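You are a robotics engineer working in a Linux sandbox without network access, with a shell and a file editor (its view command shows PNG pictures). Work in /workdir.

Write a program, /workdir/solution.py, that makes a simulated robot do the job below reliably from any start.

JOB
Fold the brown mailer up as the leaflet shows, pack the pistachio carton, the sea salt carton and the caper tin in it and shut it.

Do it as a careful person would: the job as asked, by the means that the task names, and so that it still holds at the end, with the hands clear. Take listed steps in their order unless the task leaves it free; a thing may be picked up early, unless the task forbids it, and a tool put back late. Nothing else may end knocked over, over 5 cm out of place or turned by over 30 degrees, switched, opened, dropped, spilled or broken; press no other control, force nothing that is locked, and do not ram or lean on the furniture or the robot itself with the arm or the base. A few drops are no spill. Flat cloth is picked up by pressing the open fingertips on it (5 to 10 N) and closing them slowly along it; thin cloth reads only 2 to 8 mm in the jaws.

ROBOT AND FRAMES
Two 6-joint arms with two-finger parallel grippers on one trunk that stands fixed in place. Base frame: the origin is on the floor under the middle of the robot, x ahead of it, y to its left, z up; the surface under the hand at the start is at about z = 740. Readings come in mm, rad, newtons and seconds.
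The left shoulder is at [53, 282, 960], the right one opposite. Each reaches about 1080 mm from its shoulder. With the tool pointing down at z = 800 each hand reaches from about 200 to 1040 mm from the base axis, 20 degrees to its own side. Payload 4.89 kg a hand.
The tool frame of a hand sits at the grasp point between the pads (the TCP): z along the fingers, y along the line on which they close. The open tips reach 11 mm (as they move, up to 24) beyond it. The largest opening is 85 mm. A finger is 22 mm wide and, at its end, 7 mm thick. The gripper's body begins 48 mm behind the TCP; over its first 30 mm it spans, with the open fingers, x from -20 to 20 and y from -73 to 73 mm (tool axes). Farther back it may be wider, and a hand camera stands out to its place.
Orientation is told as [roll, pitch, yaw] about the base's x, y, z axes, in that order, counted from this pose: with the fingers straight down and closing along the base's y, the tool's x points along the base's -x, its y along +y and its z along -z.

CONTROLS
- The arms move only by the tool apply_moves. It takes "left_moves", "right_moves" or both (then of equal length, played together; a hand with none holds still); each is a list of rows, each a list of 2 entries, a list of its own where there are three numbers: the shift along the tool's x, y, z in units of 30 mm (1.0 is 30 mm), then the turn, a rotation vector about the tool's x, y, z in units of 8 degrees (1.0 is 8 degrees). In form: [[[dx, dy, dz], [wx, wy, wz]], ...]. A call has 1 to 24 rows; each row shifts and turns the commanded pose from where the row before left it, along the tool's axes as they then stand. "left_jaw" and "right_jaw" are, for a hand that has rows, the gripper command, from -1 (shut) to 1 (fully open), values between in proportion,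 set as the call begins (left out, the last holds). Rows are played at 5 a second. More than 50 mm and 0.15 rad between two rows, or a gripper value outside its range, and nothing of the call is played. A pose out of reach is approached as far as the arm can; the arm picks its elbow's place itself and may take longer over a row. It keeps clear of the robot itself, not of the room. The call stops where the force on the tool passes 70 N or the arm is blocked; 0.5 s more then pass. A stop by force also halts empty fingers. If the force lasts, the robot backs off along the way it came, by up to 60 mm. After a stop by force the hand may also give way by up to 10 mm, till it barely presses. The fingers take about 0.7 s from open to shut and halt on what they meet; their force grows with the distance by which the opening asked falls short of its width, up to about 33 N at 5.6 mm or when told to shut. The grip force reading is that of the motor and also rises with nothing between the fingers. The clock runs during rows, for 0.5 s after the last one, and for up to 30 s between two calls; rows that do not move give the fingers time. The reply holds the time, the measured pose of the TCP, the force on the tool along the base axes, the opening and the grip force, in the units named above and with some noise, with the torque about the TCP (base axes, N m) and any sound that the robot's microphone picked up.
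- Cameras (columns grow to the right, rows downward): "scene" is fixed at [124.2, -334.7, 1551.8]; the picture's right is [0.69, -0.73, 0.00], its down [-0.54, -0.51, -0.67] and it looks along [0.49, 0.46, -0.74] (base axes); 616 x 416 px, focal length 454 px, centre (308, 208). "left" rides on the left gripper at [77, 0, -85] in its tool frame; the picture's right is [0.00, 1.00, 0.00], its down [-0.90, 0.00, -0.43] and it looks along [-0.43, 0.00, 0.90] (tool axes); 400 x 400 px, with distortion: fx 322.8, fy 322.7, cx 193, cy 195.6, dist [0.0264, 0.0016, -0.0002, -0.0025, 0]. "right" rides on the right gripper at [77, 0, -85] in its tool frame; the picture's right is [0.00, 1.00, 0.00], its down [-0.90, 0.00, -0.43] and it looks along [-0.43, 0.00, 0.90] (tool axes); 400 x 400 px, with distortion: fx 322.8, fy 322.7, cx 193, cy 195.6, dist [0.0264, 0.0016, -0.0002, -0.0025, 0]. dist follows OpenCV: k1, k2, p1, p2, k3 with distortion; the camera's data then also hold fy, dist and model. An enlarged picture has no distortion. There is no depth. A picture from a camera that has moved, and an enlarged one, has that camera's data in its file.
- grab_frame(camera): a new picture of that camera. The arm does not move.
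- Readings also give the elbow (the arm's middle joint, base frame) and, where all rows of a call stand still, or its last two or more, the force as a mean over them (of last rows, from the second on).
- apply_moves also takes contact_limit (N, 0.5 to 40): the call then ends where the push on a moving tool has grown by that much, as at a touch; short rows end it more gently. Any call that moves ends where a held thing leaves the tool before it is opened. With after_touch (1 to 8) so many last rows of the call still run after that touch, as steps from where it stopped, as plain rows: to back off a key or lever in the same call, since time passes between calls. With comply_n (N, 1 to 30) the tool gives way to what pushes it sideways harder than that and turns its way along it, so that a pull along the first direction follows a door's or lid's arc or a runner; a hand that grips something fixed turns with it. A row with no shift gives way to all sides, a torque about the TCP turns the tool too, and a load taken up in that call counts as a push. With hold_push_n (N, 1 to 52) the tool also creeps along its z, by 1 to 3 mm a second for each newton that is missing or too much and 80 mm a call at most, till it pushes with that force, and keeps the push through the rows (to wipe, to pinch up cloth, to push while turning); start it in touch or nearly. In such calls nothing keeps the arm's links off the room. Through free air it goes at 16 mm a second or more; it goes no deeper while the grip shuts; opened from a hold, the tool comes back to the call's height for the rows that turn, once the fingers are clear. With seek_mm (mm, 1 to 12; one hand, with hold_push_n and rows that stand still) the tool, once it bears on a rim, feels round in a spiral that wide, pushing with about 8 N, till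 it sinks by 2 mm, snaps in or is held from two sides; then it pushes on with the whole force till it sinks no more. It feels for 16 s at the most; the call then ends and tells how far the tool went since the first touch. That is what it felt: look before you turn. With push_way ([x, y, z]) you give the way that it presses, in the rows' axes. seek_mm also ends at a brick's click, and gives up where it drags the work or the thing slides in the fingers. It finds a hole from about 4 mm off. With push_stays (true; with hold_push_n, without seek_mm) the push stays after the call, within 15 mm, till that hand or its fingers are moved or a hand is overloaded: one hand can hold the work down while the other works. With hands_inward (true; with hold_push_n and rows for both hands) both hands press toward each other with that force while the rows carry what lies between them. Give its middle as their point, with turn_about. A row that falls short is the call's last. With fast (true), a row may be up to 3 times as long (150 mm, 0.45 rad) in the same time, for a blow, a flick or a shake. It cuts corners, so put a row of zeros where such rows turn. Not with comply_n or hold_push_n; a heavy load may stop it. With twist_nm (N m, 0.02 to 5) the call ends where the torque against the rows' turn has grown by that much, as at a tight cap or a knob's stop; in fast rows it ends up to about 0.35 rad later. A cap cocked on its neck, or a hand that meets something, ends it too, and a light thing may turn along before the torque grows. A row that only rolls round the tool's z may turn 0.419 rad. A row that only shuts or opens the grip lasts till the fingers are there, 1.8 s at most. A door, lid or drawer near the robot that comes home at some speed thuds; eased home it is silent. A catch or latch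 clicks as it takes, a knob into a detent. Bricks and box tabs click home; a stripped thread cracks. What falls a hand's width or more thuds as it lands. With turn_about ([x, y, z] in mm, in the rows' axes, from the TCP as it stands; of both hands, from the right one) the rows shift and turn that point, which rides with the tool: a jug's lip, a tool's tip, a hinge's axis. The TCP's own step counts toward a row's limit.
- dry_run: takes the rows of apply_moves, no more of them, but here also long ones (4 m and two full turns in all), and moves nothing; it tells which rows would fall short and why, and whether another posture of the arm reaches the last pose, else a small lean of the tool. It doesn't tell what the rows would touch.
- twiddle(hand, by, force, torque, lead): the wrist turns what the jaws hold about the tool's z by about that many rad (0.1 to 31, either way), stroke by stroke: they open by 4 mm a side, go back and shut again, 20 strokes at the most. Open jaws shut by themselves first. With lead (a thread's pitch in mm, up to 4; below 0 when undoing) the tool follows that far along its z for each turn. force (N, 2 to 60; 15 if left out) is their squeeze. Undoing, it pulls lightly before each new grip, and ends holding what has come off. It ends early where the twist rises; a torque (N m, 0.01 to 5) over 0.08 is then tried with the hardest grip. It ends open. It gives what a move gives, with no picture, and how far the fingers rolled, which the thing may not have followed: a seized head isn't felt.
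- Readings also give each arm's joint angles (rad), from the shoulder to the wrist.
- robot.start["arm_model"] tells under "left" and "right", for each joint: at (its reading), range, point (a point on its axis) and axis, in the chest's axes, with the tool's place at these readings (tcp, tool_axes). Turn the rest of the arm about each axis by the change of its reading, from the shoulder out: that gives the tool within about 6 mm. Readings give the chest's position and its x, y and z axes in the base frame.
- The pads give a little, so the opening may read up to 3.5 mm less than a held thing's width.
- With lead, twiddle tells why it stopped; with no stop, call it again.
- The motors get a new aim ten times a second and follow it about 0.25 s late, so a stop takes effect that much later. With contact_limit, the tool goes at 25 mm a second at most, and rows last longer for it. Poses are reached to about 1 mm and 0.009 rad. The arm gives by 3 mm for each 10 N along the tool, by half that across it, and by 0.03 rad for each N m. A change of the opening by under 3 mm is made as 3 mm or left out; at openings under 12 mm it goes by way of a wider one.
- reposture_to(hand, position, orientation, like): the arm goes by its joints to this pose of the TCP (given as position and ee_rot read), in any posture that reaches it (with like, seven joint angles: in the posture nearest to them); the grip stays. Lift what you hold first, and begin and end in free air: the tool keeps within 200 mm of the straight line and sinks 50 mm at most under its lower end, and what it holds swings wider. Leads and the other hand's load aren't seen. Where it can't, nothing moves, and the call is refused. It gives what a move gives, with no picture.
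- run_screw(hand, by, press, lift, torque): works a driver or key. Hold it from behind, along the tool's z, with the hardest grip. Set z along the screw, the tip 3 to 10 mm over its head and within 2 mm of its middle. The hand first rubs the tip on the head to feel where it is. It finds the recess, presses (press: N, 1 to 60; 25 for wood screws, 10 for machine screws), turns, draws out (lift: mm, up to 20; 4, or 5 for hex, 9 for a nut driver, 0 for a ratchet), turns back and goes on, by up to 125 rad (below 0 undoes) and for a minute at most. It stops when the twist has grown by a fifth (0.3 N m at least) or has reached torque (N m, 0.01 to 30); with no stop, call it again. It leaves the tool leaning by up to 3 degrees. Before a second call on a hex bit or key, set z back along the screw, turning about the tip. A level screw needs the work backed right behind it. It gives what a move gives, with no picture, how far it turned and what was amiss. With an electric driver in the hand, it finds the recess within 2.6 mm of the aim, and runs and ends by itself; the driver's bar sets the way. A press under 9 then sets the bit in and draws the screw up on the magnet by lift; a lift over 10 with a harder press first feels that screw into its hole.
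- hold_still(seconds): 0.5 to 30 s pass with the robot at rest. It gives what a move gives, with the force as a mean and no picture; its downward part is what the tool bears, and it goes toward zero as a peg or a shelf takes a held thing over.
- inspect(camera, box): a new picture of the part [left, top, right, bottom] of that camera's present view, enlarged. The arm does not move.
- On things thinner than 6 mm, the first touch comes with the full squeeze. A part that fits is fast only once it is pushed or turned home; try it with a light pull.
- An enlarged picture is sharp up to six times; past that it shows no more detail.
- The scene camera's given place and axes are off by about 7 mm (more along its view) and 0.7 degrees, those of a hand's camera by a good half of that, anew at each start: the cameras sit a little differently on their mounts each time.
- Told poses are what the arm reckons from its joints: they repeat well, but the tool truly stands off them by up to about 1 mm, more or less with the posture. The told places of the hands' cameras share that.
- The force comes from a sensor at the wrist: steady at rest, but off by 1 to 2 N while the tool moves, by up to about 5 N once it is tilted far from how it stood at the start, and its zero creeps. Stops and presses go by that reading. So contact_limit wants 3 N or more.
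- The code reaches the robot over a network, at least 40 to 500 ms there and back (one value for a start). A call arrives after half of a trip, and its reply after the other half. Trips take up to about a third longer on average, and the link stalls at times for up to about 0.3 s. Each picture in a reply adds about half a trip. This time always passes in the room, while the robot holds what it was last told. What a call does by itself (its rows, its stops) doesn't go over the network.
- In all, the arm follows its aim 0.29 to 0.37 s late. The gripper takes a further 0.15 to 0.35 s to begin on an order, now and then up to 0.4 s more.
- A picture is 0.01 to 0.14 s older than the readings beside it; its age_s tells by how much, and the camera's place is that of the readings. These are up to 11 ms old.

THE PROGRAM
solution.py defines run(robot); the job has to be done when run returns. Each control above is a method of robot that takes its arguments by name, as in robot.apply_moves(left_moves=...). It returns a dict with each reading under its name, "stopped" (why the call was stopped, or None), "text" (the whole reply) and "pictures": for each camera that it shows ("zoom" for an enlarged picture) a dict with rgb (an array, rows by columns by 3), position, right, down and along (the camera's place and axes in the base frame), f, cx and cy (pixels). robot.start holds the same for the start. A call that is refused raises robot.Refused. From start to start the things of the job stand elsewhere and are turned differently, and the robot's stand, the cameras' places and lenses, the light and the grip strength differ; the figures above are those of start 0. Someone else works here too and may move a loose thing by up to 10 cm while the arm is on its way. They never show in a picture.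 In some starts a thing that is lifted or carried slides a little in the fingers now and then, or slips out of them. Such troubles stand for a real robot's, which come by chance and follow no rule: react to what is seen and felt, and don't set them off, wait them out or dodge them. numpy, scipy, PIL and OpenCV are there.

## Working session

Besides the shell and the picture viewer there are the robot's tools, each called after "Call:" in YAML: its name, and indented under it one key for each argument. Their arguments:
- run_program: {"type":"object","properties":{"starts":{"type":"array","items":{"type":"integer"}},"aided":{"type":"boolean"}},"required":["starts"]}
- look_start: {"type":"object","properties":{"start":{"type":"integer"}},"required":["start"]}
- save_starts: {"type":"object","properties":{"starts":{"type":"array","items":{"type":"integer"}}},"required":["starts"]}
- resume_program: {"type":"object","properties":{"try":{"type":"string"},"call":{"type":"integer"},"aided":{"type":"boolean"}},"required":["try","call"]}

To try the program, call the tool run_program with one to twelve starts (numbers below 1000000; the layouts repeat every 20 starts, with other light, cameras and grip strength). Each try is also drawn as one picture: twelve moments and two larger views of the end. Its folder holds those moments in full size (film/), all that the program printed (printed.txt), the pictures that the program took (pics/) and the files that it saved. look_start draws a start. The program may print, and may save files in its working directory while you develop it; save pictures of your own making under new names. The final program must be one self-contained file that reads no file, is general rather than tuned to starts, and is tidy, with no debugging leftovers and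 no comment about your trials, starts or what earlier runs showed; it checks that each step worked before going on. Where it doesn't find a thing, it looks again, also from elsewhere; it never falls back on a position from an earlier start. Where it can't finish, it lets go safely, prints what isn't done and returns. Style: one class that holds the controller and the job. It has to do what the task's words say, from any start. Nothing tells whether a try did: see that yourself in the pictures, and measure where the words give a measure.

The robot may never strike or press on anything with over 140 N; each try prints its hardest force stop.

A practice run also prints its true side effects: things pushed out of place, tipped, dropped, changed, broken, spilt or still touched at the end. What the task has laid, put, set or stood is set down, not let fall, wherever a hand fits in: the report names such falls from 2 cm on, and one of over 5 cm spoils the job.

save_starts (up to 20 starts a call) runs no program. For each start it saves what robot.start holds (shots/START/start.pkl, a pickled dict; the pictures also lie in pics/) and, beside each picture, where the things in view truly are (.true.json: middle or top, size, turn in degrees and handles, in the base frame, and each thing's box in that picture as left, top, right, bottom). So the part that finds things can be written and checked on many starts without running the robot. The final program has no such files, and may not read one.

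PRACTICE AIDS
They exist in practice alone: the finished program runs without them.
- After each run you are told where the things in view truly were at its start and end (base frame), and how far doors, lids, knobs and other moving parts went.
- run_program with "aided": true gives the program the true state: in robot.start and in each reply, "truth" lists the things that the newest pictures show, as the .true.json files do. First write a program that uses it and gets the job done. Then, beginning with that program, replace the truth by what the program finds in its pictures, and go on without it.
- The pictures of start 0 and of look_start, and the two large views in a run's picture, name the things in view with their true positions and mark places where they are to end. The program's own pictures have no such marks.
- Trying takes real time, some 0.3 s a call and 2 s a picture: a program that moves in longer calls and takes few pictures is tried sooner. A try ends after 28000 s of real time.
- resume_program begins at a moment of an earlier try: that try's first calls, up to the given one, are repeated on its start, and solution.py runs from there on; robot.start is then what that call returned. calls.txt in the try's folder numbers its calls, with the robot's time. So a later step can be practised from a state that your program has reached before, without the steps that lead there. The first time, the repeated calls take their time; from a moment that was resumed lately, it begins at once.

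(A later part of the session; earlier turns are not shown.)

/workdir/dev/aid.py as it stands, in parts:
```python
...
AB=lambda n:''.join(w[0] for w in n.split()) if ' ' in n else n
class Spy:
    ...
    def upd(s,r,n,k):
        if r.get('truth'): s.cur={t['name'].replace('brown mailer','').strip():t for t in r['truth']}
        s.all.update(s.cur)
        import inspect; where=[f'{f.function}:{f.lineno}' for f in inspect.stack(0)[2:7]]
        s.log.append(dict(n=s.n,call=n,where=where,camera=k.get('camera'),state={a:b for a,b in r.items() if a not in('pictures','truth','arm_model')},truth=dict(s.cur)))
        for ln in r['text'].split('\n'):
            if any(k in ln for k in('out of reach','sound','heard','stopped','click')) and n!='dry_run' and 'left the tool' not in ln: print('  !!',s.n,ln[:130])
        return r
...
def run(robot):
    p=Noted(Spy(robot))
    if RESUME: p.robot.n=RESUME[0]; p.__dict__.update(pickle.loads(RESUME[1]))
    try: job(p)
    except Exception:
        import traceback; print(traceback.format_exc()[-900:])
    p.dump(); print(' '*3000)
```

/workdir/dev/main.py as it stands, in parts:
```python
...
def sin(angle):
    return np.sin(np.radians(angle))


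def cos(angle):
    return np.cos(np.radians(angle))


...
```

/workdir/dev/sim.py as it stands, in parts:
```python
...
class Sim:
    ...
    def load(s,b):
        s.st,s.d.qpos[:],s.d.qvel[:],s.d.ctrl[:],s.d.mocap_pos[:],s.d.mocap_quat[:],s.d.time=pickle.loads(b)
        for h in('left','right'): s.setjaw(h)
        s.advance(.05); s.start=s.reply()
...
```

```bash
cd /workdir; cat > dev/out.sh <<'E'
cd /workdir; N=${1:-$(ls runs | tail -1 | cut -c1-3)}; for R in runs/${N}*; do echo "== $R"; grep -v '^ *$' $R/printed.txt | grep -v -E "${2:-^zzz}" | cut -c1-170; done
E
sh dev/out.sh
```

```text
== runs/028_start11
#9 t=13 found M=406,187,-90
  !! 16 stopped in row 5 (right hand): the force on the tool passed its limit at 83 N (the readings are from after the stop); the commande
Broke off slide blank: stopped in row 5 (right hand): the force on the tool passed its limit at 83 N (the readings are from after the stop); the commanded pose is now the
#21 t=32 slide_blank M=406,214,-92
  !! 28 stopped in row 6 (right hand): the force on the tool passed its limit at 72 N (the readings are from after the stop); the commande
Broke off slide blank: stopped in row 6 (right hand): the force on the tool passed its limit at 72 N (the readings are from after the stop); the commanded pose is now the
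#33 t=50 slide_blank M=405,250,-95
#47 t=77 slide_blank M=446,320,-37
#67 t=145 fold_front_wall M=450,324,-38 fw=91 lfe=-27 rfe=-27(saw -1)
#91 t=225 fold_back_wall M=451,314,-35 bw=86 lbe=-12 rbe=-12
#103 t=246 slide_box M=559,321,-95 bw=80
#117 t=285 fold_ears_righ rbe=83 rfe=84
#131 t=323 fold_ears_left lbe=84(saw 103) lfe=84(saw 89)
#149 t=357 raise_side_left low=43
#167 t=394 raise_side_righ
#189 t=441 roll_side_righ M=561,328,-95 riw=66(saw 74) rwt=34(saw 25)
  !! 196 stopped in row 23 (right hand): the force on the tool changed by as much as was asked; the commanded pose now lies on the row's li
Broke off roll side: the inner wall jams
#201 t=469 roll_side_righ
  !! 208 stopped in row 23 (right hand): the force on the tool changed by as much as was asked; the commanded pose now lies on the row's li
Broke off roll side: the inner wall jams
#213 t=498 roll_side_righ
  stage()
    ~~~~~^^
  File "solution.py", line 943, in fold_box
    self.fold(SIDE_STATION, creases, 10, self.roll_side, hand)
    ~~~~~~~~~^^^^^^^^^^^^^^^^^^^^^^^^^^^^^^^^^^^^^^^^^^^^^^^^^
  File "solution.py", line 928, in fold
    self.attempt(action, *arguments, creases=creases)
    ~~~~~~~~~~~~^^^^^^^^^^^^^^^^^^^^^^^^^^^^^^^^^^^^^
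  File "solution.py", line 1014, in attempt
    finally: s.note(action.__name__+''.join('_'+x[:4] for x in a if isinstance(x,str)))
             ~~~~~~^^^^^^^^^^^^^^^^^^^^^^^^^^^^^^^^^^^^^^^^^^^^^^^^^^^^^^^^^^^^^^^^^^^^
  File "solution.py", line 1044, in <lambda>
    Noted.note=lambda s,tag:limited(tag)
                            ~~~~~~~^^^^^
  File "solution.py", line 1043, in limited
    if seen[tag]>=(6 if 'slide' in tag else 3): raise ValueError('enough')
                                                ^^^^^^^^^^^^^^^^^^^^^^^^^^
ValueError: enough
== runs/028_start16
#9 t=12 found M=429,128,-86
  !! 16 stopped in row 4 (right hand): the force on the tool passed its limit at 70 N (the readings are from after the stop); the commande
Broke off slide blank: stopped in row 4 (right hand): the force on the tool passed its limit at 70 N (the readings are from after the stop); the commanded pose is now the
#21 t=28 slide_blank M=424,147,-86
  !! 28 stopped in row 4 (right hand): the force on the tool passed its limit at 74 N (the readings are from after the stop); the commande
Broke off slide blank: stopped in row 4 (right hand): the force on the tool passed its limit at 74 N (the readings are from after the stop); the commanded pose is now the
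#33 t=43 slide_blank M=421,152,-87
  !! 40 stopped in row 4 (right hand): the force on the tool passed its limit at 77 N (the readings are from after the stop); the commande
Broke off slide blank: stopped in row 4 (right hand): the force on the tool passed its limit at 77 N (the readings are from after the stop); the commanded pose is now the
#45 t=58 slide_blank M=418,158,-87
  !! 52 stopped in row 3 (right hand): the force on the tool passed its limit at 70 N (the readings are from after the stop); the commande
Broke off slide blank: stopped in row 3 (right hand): the force on the tool passed its limit at 70 N (the readings are from after the stop); the commanded pose is now the
#57 t=73 slide_blank
  !! 64 stopped in row 3 (right hand): the force on the tool passed its limit at 70 N (the readings are from after the stop); the commande
Broke off slide blank: stopped in row 3 (right hand): the force on the tool passed its limit at 70 N (the readings are from after the stop); the commanded pose is now the
#69 t=88 slide_blank
  !! 76 stopped in row 4 (right hand): the force on the tool passed its limit at 70 N (the readings are from after the stop); the commande
Broke off slide blank: stopped in row 4 (right hand): the force on the tool passed its limit at 70 N (the readings are from after the stop); the commanded pose is now the
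#81 t=102 slide_blank M=420,164,-88
^^^^^^^^^^^^^^
  File "solution.py", line 927, in fold
    self.bring(station)
    ~~~~~~~~~~^^^^^^^^^
  File "solution.py", line 921, in bring
    self.attempt(self.slide_box if self.mailer["front wall"] > 70 else self.slide_blank, station)
    ~~~~~~~~~~~~^^^^^^^^^^^^^^^^^^^^^^^^^^^^^^^^^^^^^^^^^^^^^^^^^^^^^^^^^^^^^^^^^^^^^^^^^^^^^^^^^
  File "solution.py", line 1014, in attempt
    finally: s.note(action.__name__+''.join('_'+x[:4] for x in a if isinstance(x,str)))
             ~~~~~~^^^^^^^^^^^^^^^^^^^^^^^^^^^^^^^^^^^^^^^^^^^^^^^^^^^^^^^^^^^^^^^^^^^^
  File "solution.py", line 1044, in <lambda>
    Noted.note=lambda s,tag:limited(tag)
                            ~~~~~~~^^^^^
  File "solution.py", line 1043, in limited
    if seen[tag]>=(6 if 'slide' in tag else 3): raise ValueError('enough')
                                                ^^^^^^^^^^^^^^^^^^^^^^^^^^
ValueError: enough
== runs/028_start18
#9 t=11 found M=423,251,-136
  !! 16 stopped in row 7 (left hand): the force on the tool passed its limit at 82 N (the readings are from after the stop); the commanded
Broke off slide blank: stopped in row 7 (left hand): the force on the tool passed its limit at 82 N (the readings are from after the stop); the commanded pose is now the 
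#21 t=26 slide_blank M=423,293,-138
#34 t=44 slide_blank M=385,371,-107
  !! 35 right hand out of reach, approached as far as the arm can: row 10 (row 10: the arm would meet the other arm; short by 8.0 mm and 0
Broke off slide blank: a pose is out of reach
#40 t=53 slide_blank
  !! 41 right hand out of reach, approached as far as the arm can: row 10 (row 10: the arm would meet the other arm; short by 7.0 mm and 0
Broke off slide blank: a pose is out of reach
#46 t=62 slide_blank
  !! 47 right hand out of reach, approached as far as the arm can: row 10 (row 10: the arm would meet the other arm; short by 7.0 mm and 0
Broke off slide blank: a pose is out of reach
#52 t=70 slide_blank
  !! 53 right hand out of reach, approached as far as the arm can: row 10 (row 10: the arm would meet the other arm; short by 7.0 mm and 0
Broke off slide blank: a pose is out of reach
#58 t=79 slide_blank
^^^^^^^^^^^^^^
  File "solution.py", line 927, in fold
    self.bring(station)
    ~~~~~~~~~~^^^^^^^^^
  File "solution.py", line 921, in bring
    self.attempt(self.slide_box if self.mailer["front wall"] > 70 else self.slide_blank, station)
    ~~~~~~~~~~~~^^^^^^^^^^^^^^^^^^^^^^^^^^^^^^^^^^^^^^^^^^^^^^^^^^^^^^^^^^^^^^^^^^^^^^^^^^^^^^^^^
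  File "solution.py", line 1014, in attempt
    finally: s.note(action.__name__+''.join('_'+x[:4] for x in a if isinstance(x,str)))
             ~~~~~~^^^^^^^^^^^^^^^^^^^^^^^^^^^^^^^^^^^^^^^^^^^^^^^^^^^^^^^^^^^^^^^^^^^^
  File "solution.py", line 1044, in <lambda>
    Noted.note=lambda s,tag:limited(tag)
                            ~~~~~~~^^^^^
  File "solution.py", line 1043, in limited
    if seen[tag]>=(6 if 'slide' in tag else 3): raise ValueError('enough')
                                                ^^^^^^^^^^^^^^^^^^^^^^^^^^
ValueError: enough
== runs/028_start25
#9 t=11 found M=588,268,-84
  !! 16 stopped in row 16 (right hand): the force on the tool passed its limit at 83 N (the readings are from after the stop); the command
Broke off slide blank: stopped in row 16 (right hand): the force on the tool passed its limit at 83 N (the readings are from after the stop); the commanded pose is now th
#21 t=29 slide_blank M=374,344,-78
  !! 28 stopped in row 14 (right hand): the force on the tool passed its limit at 116 N (the readings are from after the stop); the comman
Broke off slide blank: stopped in row 14 (right hand): the force on the tool passed its limit at 116 N (the readings are from after the stop); the commanded pose is now t
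#33 t=46 slide_blank M=365,349,-81
  !! 40 stopped in row 17 (right hand): the force on the tool passed its limit at 103 N (the readings are from after the stop); the comman
Broke off slide blank: stopped in row 17 (right hand): the force on the tool passed its limit at 103 N (the readings are from after the stop); the commanded pose is now t
#45 t=64 slide_blank M=364,346,-75
  !! 52 stopped in row 14 (right hand): the force on the tool passed its limit at 100 N (the readings are from after the stop); the comman
Broke off slide blank: stopped in row 14 (right hand): the force on the tool passed its limit at 100 N (the readings are from after the stop); the commanded pose is now t
#57 t=79 slide_blank M=369,346,-76
#70 t=98 slide_blank M=447,320,-37
#90 t=164 fold_front_wall M=451,324,-37 fw=90 lfe=-22 rfe=-22
#114 t=239 fold_back_wall M=452,321,-36 bw=89 lbe=-18 rbe=-18
#126 t=257 slide_box M=561,321,-94
#140 t=292 fold_ears_righ fw=83 rbe=83(saw 88) rfe=84
#154 t=328 fold_ears_left lbe=86 lfe=85
#172 t=360 raise_side_left low=42
#190 t=392 raise_side_righ
#212 t=437 roll_side_righ M=540,250,-92 bw=82 riw=35(saw 85) rwt=35(saw -18)
#224 t=457 slide_box M=559,319,-95
#247 t=506 roll_side_righ M=550,278,-85 riw=23(saw 81) rwt=32(saw -31)
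#259 t=526 slide_box M=559,320,-95
  !! 266 stopped in row 24 (right hand): the force on the tool changed by as much as was asked; the commanded pose now lies on the row's li
Broke off roll side: the inner wall jams
#271 t=552 roll_side_righ riw=35(saw 81) rwt=42(saw -4)
  stage()
    ~~~~~^^
  File "solution.py", line 943, in fold_box
    self.fold(SIDE_STATION, creases, 10, self.roll_side, hand)
    ~~~~~~~~~^^^^^^^^^^^^^^^^^^^^^^^^^^^^^^^^^^^^^^^^^^^^^^^^^
  File "solution.py", line 928, in fold
    self.attempt(action, *arguments, creases=creases)
    ~~~~~~~~~~~~^^^^^^^^^^^^^^^^^^^^^^^^^^^^^^^^^^^^^
  File "solution.py", line 1014, in attempt
    finally: s.note(action.__name__+''.join('_'+x[:4] for x in a if isinstance(x,str)))
             ~~~~~~^^^^^^^^^^^^^^^^^^^^^^^^^^^^^^^^^^^^^^^^^^^^^^^^^^^^^^^^^^^^^^^^^^^^
  File "solution.py", line 1044, in <lambda>
    Noted.note=lambda s,tag:limited(tag)
                            ~~~~~~~^^^^^
  File "solution.py", line 1043, in limited
    if seen[tag]>=(6 if 'slide' in tag else 3): raise ValueError('enough')
                                                ^^^^^^^^^^^^^^^^^^^^^^^^^^
ValueError: enough
== runs/028_start35
#9 t=15 found M=557,103,-73
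  !! 17 stopped in row 7 (right hand): the force on the tool passed its limit at 70 N (the readings are from after the stop); the commande
Broke off slide blank: stopped in row 7 (right hand): the force on the tool passed its limit at 70 N (the readings are from after the stop); the commanded pose is now the
#22 t=44 slide_blank M=414,311,-41
#35 t=70 slide_blank M=442,317,-35
#55 t=145 fold_front_wall M=446,321,-35 fw=90 lfe=-22(saw 10) rfe=-22
#79 t=232 fold_back_wall M=448,316,-35 bw=90(saw 99) lbe=-22(saw -1) rbe=-22
#91 t=259 slide_box M=561,320,-95 bw=86
#105 t=302 fold_ears_righ bw=82 rbe=86(saw 97) rfe=85
#119 t=345 fold_ears_left lbe=86 lfe=85(saw 97)
#137 t=385 raise_side_left low=44
#155 t=426 raise_side_righ
  !! 170 heard: click, click
#176 t=479 roll_side_righ M=563,325,-95 riw=98(saw 90) row=90(saw 95) rwt=82(saw 90)
#199 t=533 roll_side_left liw=43(saw 57) lwt=57(saw 30) rbe=90(saw 85)
#222 t=590 roll_side_left M=561,318,-95
#245 t=648 roll_side_left M=561,314,-95
  stage()
    ~~~~~^^
  File "solution.py", line 943, in fold_box
    self.fold(SIDE_STATION, creases, 10, self.roll_side, hand)
    ~~~~~~~~~^^^^^^^^^^^^^^^^^^^^^^^^^^^^^^^^^^^^^^^^^^^^^^^^^
  File "solution.py", line 928, in fold
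    self.attempt(action, *arguments, creases=creases)
    ~~~~~~~~~~~~^^^^^^^^^^^^^^^^^^^^^^^^^^^^^^^^^^^^^
  File "solution.py", line 1014, in attempt
    finally: s.note(action.__name__+''.join('_'+x[:4] for x in a if isinstance(x,str)))
             ~~~~~~^^^^^^^^^^^^^^^^^^^^^^^^^^^^^^^^^^^^^^^^^^^^^^^^^^^^^^^^^^^^^^^^^^^^
  File "solution.py", line 1044, in <lambda>
    Noted.note=lambda s,tag:limited(tag)
                            ~~~~~~~^^^^^
  File "solution.py", line 1043, in limited
    if seen[tag]>=(6 if 'slide' in tag else 3): raise ValueError('enough')
                                                ^^^^^^^^^^^^^^^^^^^^^^^^^^
ValueError: enough
== runs/028_start4
#9 t=11 found M=471,173,128
  !! 16 stopped in row 4 (left hand): the force on the tool passed its limit at 70 N (the readings are from after the stop); the commanded
Broke off slide blank: stopped in row 4 (left hand): the force on the tool passed its limit at 70 N (the readings are from after the stop); the commanded pose is now the 
#21 t=27 slide_blank M=474,199,128
  !! 28 stopped in row 4 (left hand): the force on the tool passed its limit at 99 N (the readings are from after the stop); the commanded
Broke off slide blank: stopped in row 4 (left hand): the force on the tool passed its limit at 99 N (the readings are from after the stop); the commanded pose is now the 
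#33 t=40 slide_blank M=476,214,128
  !! 40 stopped in row 5 (left hand): the force on the tool passed its limit at 151 N (the readings are from after the stop); the commande
Broke off slide blank: stopped in row 5 (left hand): the force on the tool passed its limit at 151 N (the readings are from after the stop); the commanded pose is now the
#45 t=53 slide_blank M=477,238,129
  !! 52 stopped in row 5 (left hand): the force on the tool passed its limit at 107 N (the readings are from after the stop); the commande
Broke off slide blank: stopped in row 5 (left hand): the force on the tool passed its limit at 107 N (the readings are from after the stop); the commanded pose is now the
#57 t=66 slide_blank M=479,261,129
  !! 64 stopped in row 4 (left hand): the force on the tool passed its limit at 116 N (the readings are from after the stop); the commande
Broke off slide blank: stopped in row 4 (left hand): the force on the tool passed its limit at 116 N (the readings are from after the stop); the commanded pose is now the
#69 t=80 slide_blank M=479,273,130
  !! 75 stopped in row 3 (left hand): the force on the tool passed its limit at 70 N (the readings are from after the stop); the commanded
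Broke off slide blank: stopped in row 3 (left hand): the force on the tool passed its limit at 70 N (the readings are from after the stop); the commanded pose is now the 
#80 t=93 slide_blank
^^^^^^^^^^^^^^
  File "solution.py", line 927, in fold
    self.bring(station)
    ~~~~~~~~~~^^^^^^^^^
  File "solution.py", line 921, in bring
    self.attempt(self.slide_box if self.mailer["front wall"] > 70 else self.slide_blank, station)
    ~~~~~~~~~~~~^^^^^^^^^^^^^^^^^^^^^^^^^^^^^^^^^^^^^^^^^^^^^^^^^^^^^^^^^^^^^^^^^^^^^^^^^^^^^^^^^
  File "solution.py", line 1014, in attempt
    finally: s.note(action.__name__+''.join('_'+x[:4] for x in a if isinstance(x,str)))
             ~~~~~~^^^^^^^^^^^^^^^^^^^^^^^^^^^^^^^^^^^^^^^^^^^^^^^^^^^^^^^^^^^^^^^^^^^^
  File "solution.py", line 1044, in <lambda>
    Noted.note=lambda s,tag:limited(tag)
                            ~~~~~~~^^^^^
  File "solution.py", line 1043, in limited
    if seen[tag]>=(6 if 'slide' in tag else 3): raise ValueError('enough')
                                                ^^^^^^^^^^^^^^^^^^^^^^^^^^
ValueError: enough
```

```bash
cd /workdir
sed -i 's/print(traceback.format_exc()\[-900:\])/t=traceback.format_exc(); print("enough" if "enough" in t else t[-600:])/; s/ln\[:130\]/ln[:100]/' dev/aid.py
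cat > dev/out.sh <<'E'
cd /workdir; N=${1:-$(ls runs | tail -1 | cut -c1-3)}; for R in runs/${N}*; do echo "== $R"; grep -v '^ *$' $R/printed.txt | grep -v -E "${2:-^zzz}" | sed 's/the force on the tool //; s/: stopped in row.*//; s/ (the readings.*//; s/changed by as much.*/touch/; s/, approached as far as the arm can//; s/ t=[0-9]*//' | cut -c1-150 | tr '\n' ';' | tr -s ' '; echo; done
E
cat > dev/lg.py <<'E'
"""python3 dev/lg.py RUN FROM TO [crease abbreviations]"""
import sys,pickle,numpy as np,glob
L,_=pickle.load(open(glob.glob(f'/workdir/runs/{sys.argv[1]}/log.pkl')[0],'rb')); AB=lambda n:''.join(w[0] for w in n.split()) if ' ' in n else n
S=lambda v:','.join(f'{x:.0f}' for x in v); M=None
for l in L:
    M=l['truth'].get('',M)
    if int(sys.argv[2])<=l['n']<=int(sys.argv[3]) and l['call'] in('apply_moves','hold_still'):
        s=l['state']; a=np.radians(M['yaw']); R=np.array([[np.cos(a),-np.sin(a),0],[np.sin(a),np.cos(a),0],[0,0,1]]); o=np.r_[M['centre'][:2],740]
        w=[x for x in l['where'] if x.split(':')[0] not in('move','play')][0]
        print(l['n'],w,'M',S([*M['centre'],M['yaw'],M['tilt']]),*[f"{h[0].upper()} {S((s[h+'_position']-o)@R)} F {S(s[h+'_wrist_force']@R)} g{s[h+'_finger_gap']:.0f}" for h in('left','right')],*[f"{AB(n)}={t['now']:.0f}" if 'now' in t else f"{AB(n)}@{S((t['centre']-o)@R)}/{t.get('tilt')}" for n,t in sorted(l['truth'].items()) if AB(n) in sys.argv[4:]],'STOP '+s['stopped'][:60] if s['stopped'] else '')
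E
python3 dev/lg.py 028_start16 14 17; python3 dev/lg.py 028_start4 39 41;  python3 dev/lg.py 028_start11 39 43; echo; python3 dev/lg.py 028_start11 171 184 row rwt riw bw fw; echo; python3 dev/lg.py 028_start25 194 206 row rwt riw bw fw; echo;  python3 dev/lg.py 028_start35 161 168 row rwt riw bw fw; echo; python3 dev/lg.py 028_start35 182 193 low lwt liw bw fw
```

```text
14 approach:496 M 429,128,741,-86,0 L -103,265,32 F -0,-0,0 g0 R 177,-77,32 F -0,-1,0 g0 
15 slide_blank:545 M 429,128,741,-86,0 L -104,266,24 F 0,-1,6 g0 R 177,-77,24 F 1,-2,7 g0 
16 slide_blank:546 M 423,148,742,-86,0 L -103,262,24 F -1,-1,2 g0 R 171,-72,24 F -1,-0,0 g0 STOP stopped in row 4 (right hand): the force on the tool passed 
17 withdraw:239 M 424,147,742,-86,0 L -102,261,69 F -0,0,-0 g0 R 170,-73,68 F -1,-1,-1 g0 
39 slide_blank:545 M 476,214,742,128,0 L 177,-78,24 F 1,1,8 g0 R -178,77,24 F 0,1,6 g0 
40 slide_blank:546 M 477,239,742,129,0 L 171,-76,24 F 3,8,21 g0 R -172,74,24 F 0,-0,-0 g0 STOP stopped in row 5 (left hand): the force on the tool passed i
41 withdraw:239 M 477,238,742,129,0 L 171,-77,69 F 0,-0,-0 g0 R -172,75,68 F 0,-0,-0 g0 
39 slide_blank:545 M 405,250,742,-95,0 L -98,270,24 F -0,-1,7 g0 R 177,-80,24 F 1,0,8 g0 
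40 slide_blank:546 M 416,312,742,-46,0 L -113,255,24 F 6,2,12 g0 R 171,-71,24 F -1,-6,10 g0 
41 slide_blank:546 M 446,320,742,-38,0 L -113,255,24 F 4,-2,13 g0 R 172,-69,24 F -1,-8,12 g0 
42 slide_blank:548 M 446,320,742,-37,0 L -116,263,24 F 2,-2,6 g0 R 177,-76,24 F -2,1,5 g0 
43 withdraw:239 M 446,320,742,-37,0 L -117,264,67 F 0,0,-1 g0 R 177,-77,68 F -0,0,0 g0 

171 approach:496 M 560,322,741,-95,0 L -22,-5,30 F -0,1,1 g0 R 287,0,58 F -2,1,-1 g50 bw=79 fw=85 riw=1 rwt=-0 
172 pin:574 M 560,322,741,-95,0 L -23,-5,29 F 6,-8,45 g0 R 287,-0,58 F -2,1,-1 g50 bw=79 fw=85 riw=1 rwt=-0 
173 roll_side:691 M 560,322,741,-95,0 L -23,-5,29 F 5,-7,45 g0 R 140,-1,113 F -1,0,-1 g50 bw=79 fw=85 riw=3 row=88 rwt=3 
174 roll_side:693 M 560,322,741,-95,0 L -23,-4,29 F 6,-7,45 g0 R 80,-1,50 F -1,-1,2 g50 bw=81 fw=85 riw=76 row=90 rwt=61 
175 roll_side:697 M 560,322,741,-95,0 L -23,-4,29 F 5,-7,45 g0 R 87,-1,49 F 0,1,3 g35 bw=81 fw=85 riw=91 row=90 rwt=60 
176 roll_side:697 M 560,322,741,-95,0 L -23,-4,29 F 5,-7,45 g0 R 93,-1,45 F -1,-1,3 g24 bw=81 fw=85 riw=104 row=89 rwt=59 
177 roll_side:697 M 560,322,741,-95,0 L -23,-4,29 F 5,-7,45 g0 R 98,-1,43 F -3,1,3 g14 bw=82 fw=85 riw=114 row=90 rwt=60 
178 roll_side:698 M 560,322,741,-95,0 L -23,-4,29 F 6,-7,45 g0 R 100,-1,43 F 0,-1,0 g9 bw=82 fw=85 riw=119 row=90 rwt=61 
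179 let_go:225 M 560,322,741,-95,0 L -23,-4,29 F 6,-7,45 g0 R 100,-1,43 F -1,-0,1 g30 bw=83 fw=85 riw=110 row=90 rwt=57 
180 roll_side:700 M 560,322,741,-95,0 L -23,-4,29 F 5,-7,45 g0 R 99,-5,112 F -0,-0,-1 g30 bw=83 fw=85 riw=70 row=57 rwt=34 
181 roll_side:701 M 560,322,741,-95,0 L -23,-4,29 F 6,-7,45 g0 R 99,-6,106 F -0,0,0 g0 bw=83 fw=85 riw=73 row=50 rwt=36 
182 roll_side:703 M 560,322,741,-95,0 L -23,-4,29 F 5,-6,44 g0 R 96,-6,97 F -2,-3,23 g0 bw=83 fw=85 riw=80 row=51 rwt=38 
183 roll_side:703 M 560,322,741,-95,0 L -23,-4,29 F 5,-5,44 g0 R 95,-6,96 F -4,-4,30 g0 bw=84 fw=85 riw=82 row=51 rwt=36 
184 roll_side:706 M 560,322,741,-95,0 L -23,-4,29 F 5,-6,45 g0 R 109,-25,112 F -0,0,0 g0 bw=84 fw=85 riw=66 row=49 rwt=34 

194 approach:496 M 562,323,741,-94,0 L -23,-7,30 F 0,-0,1 g0 R 284,-1,64 F -1,2,-0 g50 bw=82 fw=84 riw=1 rwt=0 
195 pin:574 M 562,323,741,-94,0 L -23,-7,28 F 5,-9,43 g0 R 285,-2,64 F -1,2,-0 g50 bw=82 fw=84 riw=1 rwt=0 
196 roll_side:691 M 562,323,741,-94,0 L -23,-7,28 F 6,-8,42 g0 R 138,-2,119 F 0,2,-0 g50 bw=82 fw=84 riw=3 row=88 rwt=4 
197 roll_side:693 M 562,323,741,-94,0 L -23,-7,28 F 5,-8,42 g0 R 79,-1,55 F 1,0,3 g50 bw=84 fw=84 riw=49 row=90 rwt=82 
198 roll_side:697 M 562,323,741,-94,0 L -24,-7,28 F 3,-8,42 g0 R 86,-1,53 F 4,-0,3 g34 bw=84 fw=84 riw=62 row=90 rwt=86 
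199 roll_side:697 M 562,323,741,-94,0 L -24,-7,28 F 3,-8,42 g0 R 93,-2,50 F 5,-0,2 g22 bw=84 fw=84 riw=78 row=90 rwt=86 
200 roll_side:697 M 562,323,741,-94,0 L -24,-7,28 F 3,-8,42 g0 R 95,-2,50 F -1,-1,5 g19 bw=84 fw=84 riw=87 row=89 rwt=82 
201 roll_side:698 M 562,323,741,-94,0 L -24,-7,28 F 3,-7,42 g0 R 96,-2,50 F -3,-1,4 g18 bw=84 fw=84 riw=89 row=89 rwt=80 
202 let_go:225 M 562,323,741,-94,0 L -24,-6,28 F 3,-8,42 g0 R 96,-1,50 F -1,1,0 g30 bw=84 fw=84 riw=88 row=89 rwt=73 
203 roll_side:700 M 562,323,741,-94,0 L -24,-6,28 F 4,-7,42 g0 R 97,-8,117 F 0,1,0 g30 bw=84 fw=84 riw=50 row=51 rwt=48 
204 roll_side:701 M 562,323,741,-94,0 L -24,-6,28 F 3,-8,42 g0 R 97,-8,112 F 3,0,3 g12 bw=84 fw=84 riw=49 row=48 rwt=49 
205 roll_side:703 M 562,323,741,-94,0 L -24,-6,28 F 2,-7,42 g0 R 98,-8,94 F 5,-2,12 g12 bw=84 fw=84 riw=48 row=39 rwt=71 
206 roll_side:703 M 563,324,741,-94,0 L -23,-7,28 F 2,-7,41 g0 R 99,-9,94 F 6,-5,20 g12 bw=85 fw=84 riw=49 row=39 rwt=71 

161 roll_side:691 M 562,321,741,-95,0 L -22,-6,28 F 4,-7,39 g0 R 142,1,115 F 1,0,1 g50 bw=83 fw=84 riw=3 row=87 rwt=4 
162 roll_side:693 M 562,321,741,-95,0 L -22,-6,28 F 4,-7,39 g0 R 82,1,52 F -1,-0,2 g50 bw=84 fw=84 riw=56 row=90 rwt=79 
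163 roll_side:697 M 562,321,741,-95,0 L -23,-6,28 F 4,-7,39 g0 R 89,1,49 F -1,-1,-1 g34 bw=84 fw=84 riw=66 row=89 rwt=85 
164 roll_side:697 M 562,321,741,-95,0 L -23,-6,28 F 4,-7,38 g0 R 95,1,47 F -2,-1,1 g22 bw=84 fw=84 riw=78 row=89 rwt=87 
165 roll_side:697 M 562,321,741,-95,0 L -23,-6,28 F 4,-7,39 g0 R 97,1,47 F -8,1,3 g16 bw=84 fw=84 riw=96 row=89 rwt=75 
166 roll_side:698 M 562,321,741,-95,0 L -23,-6,28 F 4,-7,39 g0 R 101,1,47 F -3,-0,3 g9 bw=84 fw=84 riw=110 row=90 rwt=70 
167 let_go:225 M 562,321,741,-95,0 L -23,-6,28 F 4,-7,39 g0 R 100,1,47 F -1,0,-0 g30 bw=84 fw=84 riw=108 row=90 rwt=71 
168 roll_side:700 M 562,321,741,-95,0 L -23,-6,28 F 4,-7,38 g0 R 100,-4,114 F -1,0,-1 g30 bw=84 fw=84 riw=108 row=90 rwt=71 

182 roll_side:691 M 563,325,741,-95,0 L -141,-1,113 F -1,0,0 g50 R 24,-6,28 F 3,-3,20 g0 bw=88 fw=88 liw=3 low=87 lwt=3 
183 roll_side:693 M 563,325,741,-95,0 L -81,-1,49 F 1,-0,2 g51 R 24,-6,28 F 3,-3,20 g0 bw=88 fw=88 liw=35 low=90 lwt=100 
184 roll_side:697 M 563,325,741,-95,0 L -88,-1,48 F 2,-1,0 g34 R 23,-6,28 F 3,-3,20 g0 bw=88 fw=88 liw=51 low=90 lwt=99 
185 roll_side:697 M 563,325,741,-95,0 L -93,-0,46 F 5,-2,5 g25 R 23,-6,28 F 2,-2,20 g0 bw=88 fw=88 liw=63 low=90 lwt=98 
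186 roll_side:697 M 563,327,741,-95,0 L -94,-0,46 F 12,-2,11 g24 R 24,-5,28 F -1,-1,18 g0 bw=88 fw=88 liw=68 low=89 lwt=95 
187 roll_side:698 M 564,327,741,-95,0 L -95,-1,46 F 13,-1,11 g22 R 24,-6,28 F -2,-1,18 g0 bw=88 fw=88 liw=74 low=89 lwt=90 
188 let_go:225 M 564,327,741,-95,0 L -95,-2,46 F 1,-1,0 g30 R 24,-6,28 F -1,-1,19 g0 bw=88 fw=88 liw=76 low=89 lwt=84 
189 roll_side:700 M 564,328,741,-95,0 L -97,-7,111 F -0,-0,0 g30 R 25,-6,28 F -2,-1,18 g0 bw=88 fw=88 liw=44 low=56 lwt=60 
190 roll_side:701 M 564,327,741,-95,0 L -100,-6,108 F -4,-0,5 g15 R 24,-6,28 F -2,-1,19 g0 bw=88 fw=88 liw=37 low=47 lwt=63 
191 roll_side:703 M 564,327,741,-95,0 L -97,-6,95 F 1,-6,27 g0 R 24,-6,28 F -3,0,18 g0 bw=88 fw=88 liw=53 low=34 lwt=71 
192 roll_side:703 M 564,327,741,-95,0 L -98,-6,94 F 0,-6,36 g0 R 24,-6,28 F -3,0,17 g0 bw=88 fw=88 liw=54 low=34 lwt=70 
193 roll_side:706 M 564,327,741,-95,0 L -108,-26,111 F -0,-0,0 g0 R 24,-6,29 F 1,0,3 g0 bw=88 fw=88 liw=45 low=42 lwt=60 STOP stopped in row 6 (left hand): the held thing left the tool; 
```

```bash
cd /workdir && wc -l dev/*.py && cat dev/head.py dev/ctl.py
```

```text
   545 dev/act.py
    58 dev/aid.py
    57 dev/aid_v1.py
   150 dev/ctl.py
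    24 dev/e1.py
    15 dev/e2.py
    19 dev/e3.py
    92 dev/head.py
    20 dev/j2.py
    10 dev/j3.py
     5 dev/j4.py
     2 dev/j5.py
    14 dev/j6.py
     7 dev/job.py
    10 dev/lg.py
    92 dev/lib0.py
    10 dev/lj.py
    32 dev/loc.py
   980 dev/main.py
   455 dev/main_v1.py
     9 dev/mk.py
    11 dev/mont.py
   193 dev/see.py
   254 dev/sim.py
    32 dev/vt.py
  3096 total
"""Folds a flat mailer, packs three goods into it and shuts it.

Lengths are in mm and angles in degrees. The mailer's frame lies on the table under the middle of its
floor: X runs to the right along the front wall, Y toward the lid, Z up. Things are found by fitting
their outlines to the pictures; for the mailer the fit also tells how far each crease is folded.
"""
from contextlib import suppress
from itertools import product

import cv2
import numpy as np
from scipy.optimize import least_squares
from scipy.spatial.transform import Rotation

HANDS = ("left", "right")
SIDE = {"left": -1, "right": 1}
OTHER = {"left": "right", "right": "left"}
ARM_BASE = {"left": (60, 420), "right": (60, -420)}
TABLE = 740.0
TABLE_AREA = ((225, -440), (980, 790))
CARD = 2.6
BOARD = 8.0

# Goods: size (the jaws close over the first figure), where each is set down in the mailer, and by how
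# much the gripper may lean to the front there, clear of both the lid and the front wall.
GOODS = {
    "pistachio carton": ((50, 95, 22), (-27, 2), (8, 20, 28)),
    "sea salt carton": ((75, 45, 20), (21, 31), (17, 28)),
    "caper tin": ((52, 52, 20), (21, -24), (5, 14)),
}

# Panels of the blank: parent, place of the crease, and the outline as far as it lies right of the middle.
MIDDLE_PANELS = {
    "floor": (None, 0, [(103.3, -64), (103.3, 64)]),
    "front wall": ("floor", -64, [(101.3, -132.3), (101.3, -64)]),
    "back wall": ("floor", 64, [(101.3, 64), (101.3, 132.3)]),
    "lid": ("back wall", 132, [(93.5, 132), (93.5, 257)]),
    "tuck flap": ("lid", 256.5, [(87.7, 256.5), (87.7, 298), (82, 311.5), (74.5, 317), (66, 318.8)]),
}
SIDE_PANELS = {
    "front ear": ("front wall", 99.9, [(100, -130), (136, -127.8), (160.2, -114), (160.2, -67.3), (100, -67.3)]),
    "back ear": ("back wall", 99.9, [(100, 67.3), (160.2, 67.3), (160.2, 114), (136, 127.8), (100, 130)]),
    "lid wing": ("lid", 91.8, [(92, 135.5), (107, 139), (122, 148.5), (141.5, 172), (151, 188.5),
                               (151, 229), (92, 250.5)]),
    "outer wall": ("floor", 103.3, [(103.3, -65.2), (172.3, -65.2), (172.3, 65.2), (103.3, 65.2)]),
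    "wall top": ("outer wall", 171.2, [(171.2, -61.3), (178, -61.3), (178, 61.3), (171.2, 61.3)]),
    "inner wall": ("wall top", 178, [(178, -61.3), (245, -58), (245, 58), (178, 61.3)]),
}
PLACE = ("x", "y", "yaw")

# Where the arms have room to work on the long walls, on the sides, and on the goods and the lid.
WALL_STATION, SIDE_STATION, LID_STATION = (440, 320, -35), (560, 320, -95), (520, 200, -90)


def sin(angle):
    return np.sin(np.radians(angle))


def cos(angle):
    return np.cos(np.radians(angle))


def shift(x=0.0, y=0.0, z=0.0):
    pose = np.eye(4)
    pose[:3, 3] = x, y, z
    return pose


def turn(x=0.0, y=0.0, z=0.0):
    pose = np.eye(4)
    pose[:3, :3] = cv2.Rodrigues(np.radians([x, y, z]).astype(float))[0]
    return pose


def step_between(a, b):
    """Shift and rotation vector that lead from pose a to pose b, in a's axes."""
    d = np.linalg.solve(a, b)
    return d[:3, 3], Rotation.from_matrix(d[:3, :3]).as_rotvec(degrees=True)


def carry(pose, points):
    return np.asarray(points, float) @ pose[:3, :3].T + pose[:3, 3]


def heading(pose):
    return np.degrees(np.arctan2(pose[1, 0], pose[0, 0]))


def wrap(angle, period=360):
    return (angle + period / 2) % period - period / 2


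class MailerPacker:
    def __init__(self, robot):
        self.robot = robot
        self.state = robot.start
        self.aim = {hand: self.measured(hand) for hand in HANDS}
        self.pinching = set()
        self.load = None
        self.parts = self.draw_up()
        self.white = {}
        self.mounts = {camera: np.zeros(6) for camera in (*HANDS, "scene")}
        self.mailer = dict.fromkeys([*self.parts["mailer"], *PLACE, "z"], 0.0)
        self.goods = {}
        self.retries = 0
        self.wary = True

    # ---------------------------------------------------------------- moving

    @staticmethod
    def place(values):
        return shift(values["x"], values["y"], TABLE + values["z"]) @ turn(z=values["yaw"])

    @property
    def frame(self):
        return self.place(self.mailer)

    def measured(self, hand):
        pose = shift(*self.state[hand + "_position"])
        pose[:3, :3] = Rotation.from_euler("xyz", self.state[hand + "_ee_rot"]).as_matrix()
        return pose @ turn(y=180)

    def force(self, hand):
        """Force on the tool in the mailer's axes."""
        return np.array(self.state[hand + "_wrist_force"]) @ self.frame[:3, :3]

    @staticmethod
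    def tip_reach(gap):
        """How far the fingertips stand out beyond the TCP."""
        return np.sqrt(57.15 ** 2 - (gap / 2 - 5.5) ** 2) - 32.9

    def pose(self, point, lean=(0, 0), spin=0, gap=0, yaw=0, at=(0, 0, 0), frame=None):
        """Tool pose that puts the middle of the fingertips (or the spot `at` from there) on `point`.

        The upright gripper closes along X with its camera toward -Y. It is spun about its own axis, then
        its top is leant toward `lean`, then it is yawed about the vertical.
        """
        frame = self.frame if frame is None else frame
        return (frame @ shift(*point) @ turn(z=yaw) @ turn(-lean[1], lean[0]) @ shift(*-np.array(at, float))
                @ shift(z=self.tip_reach(gap)) @ turn(z=spin + 90) @ turn(y=180))

    def touch(self, point, normal, lean=(0, 0), spin=0, frame=None):
        """Tool pose in which the shut fingertips bear on a face at `point`."""
        normal = np.array(normal, float)
        local = normal @ (turn(-lean[1], lean[0]) @ turn(z=spin))[:3, :3]
        across, along = abs(local[0]), abs(local[1])
        clear = max(6 * across + 11 * along, 12.5 * across + 8 * along - 9 * local[2])
        return self.pose(point + clear * normal, lean, spin, frame=frame)

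    def move(self, paths, gaps=None, speed=40, swing=7.5, pause=0, limit=None):
        """Leads the hands through their poses in step; a hand without any keeps its place and its push.

        `speed` and `swing` are the most that a row shifts and turns. With `limit`, the move ends at a touch
        of so many newtons, and then returns True.
        """
        paths = {hand: np.reshape(paths.get(hand, self.aim[hand]), (-1, 4, 4)) for hand in HANDS}
        rows, last = [], dict(self.aim)
        for i in range(max(map(len, paths.values()))):
            goal = {hand: path[min(i, len(path) - 1)] for hand, path in paths.items()}
            steps = {hand: step_between(last[hand], goal[hand]) for hand in HANDS}
            count = int(max(max(np.linalg.norm(d) / speed, np.linalg.norm(w) / swing)
                            for d, w in steps.values())) + 1
            for share in np.arange(1, count + 1) / count:
                rows.append({hand: last[hand] @ shift(*d * share) @ turn(*w * share)
                             for hand, (d, w) in steps.items()})
            last = goal
        rows += [last] * pause
        jaws = {hand + "_jaw": gap / 42.5 - 1 for hand, gap in (gaps or {}).items()}
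        while rows:
            batch, rows = rows[:24], rows[24:]
            why = self.play(batch, **jaws, **({"contact_limit": limit} if limit else {}))
            if why is None:
                jaws = {}
            elif "left the tool" in why and not self.load:  # A flap has slid off the fingers, as it is meant to.
                done = int(why.split("row")[1].split()[0]) if "row" in why else len(batch)
                self.move(batch[done - 1])
                rows = batch[done:] + rows
            elif limit and "left the tool" not in why and self.state["stopped"]:
                return True
            else:
                raise RuntimeError(why)
        return False

    def steps(self, hand, poses):
        """Rows for the controls that lead a hand through poses."""
        return [[(d / 30).tolist(), (w / 8).tolist()] for d, w in map(step_between, [self.aim[hand], *poses], poses)]

    def play(self, rows, **options):
        """Plays rows of poses; returns why they were cut short, if they were."""
        moves = {hand + "_moves": self.steps(hand, [row[hand] for row in rows]) for hand in HANDS}
        self.state = self.robot.apply_moves(**moves, **options)
        why = self.state["stopped"] or ("a pose is out of reach" if "out of reach" in self.state["text"] else None)
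        self.aim = {hand: self.measured(hand) for hand in HANDS} if why else dict(rows[-1])
        return why

    def reaches(self, hand, poses):
        return "fall short" not in self.robot.dry_run(**{hand + "_moves": self.steps(hand, poses)})["text"]

    def wait(self, seconds):
        self.state = self.robot.hold_still(seconds=seconds)

    @staticmethod
    def raised(pose, height):
        return shift(z=max(0, TABLE + height - pose[2, 3])) @ pose

    def travel(self, goals, gaps=None, height=0):
        """Goes across at the hand's present height, or at `height` if that is more, and down to the goals."""
        paths = {}
        for hand, goal in goals.items():
            level = max(height, self.aim[hand][2, 3] - TABLE)
            paths[hand] = [self.raised(self.aim[hand], level), self.raised(goal, level), goal]
        self.move(paths, gaps)

    def pinch(self, hand, gap=0):
        self.pinching.add(hand)
        self.move({}, {hand: gap}, pause=3)

    def pinch_card(self, hand):
        self.pinch(hand)
        if self.state[hand + "_finger_gap"] > 12:
            raise RuntimeError("the fingers met more than card")

    def let_go(self, hand, gap):
        self.pinching.discard(hand)
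        self.move({}, {hand: min(gap, 85)}, pause=2)

    def withdraw(self):
        """Sets down or lets go of what is held, backs the fingers out and lifts them above the lid."""
        if self.load:
            with suppress(RuntimeError):
                self.move({self.load: shift(z=TABLE + 15 - self.aim[self.load][2, 3]) @ self.aim[self.load]}, speed=3, limit=4)
            self.load = None
        for hand in sorted(self.pinching):
            with suppress(RuntimeError):
                self.let_go(hand, self.state[hand + "_finger_gap"] + 22)
        low = [hand for hand in HANDS if self.aim[hand][2, 3] < TABLE + 290]
        if low:
            with suppress(RuntimeError):
                self.move({hand: self.aim[hand] @ shift(z=-45) for hand in low}, speed=20)
        with suppress(RuntimeError):
            self.move({hand: self.raised(self.aim[hand], 305) for hand in HANDS})
```

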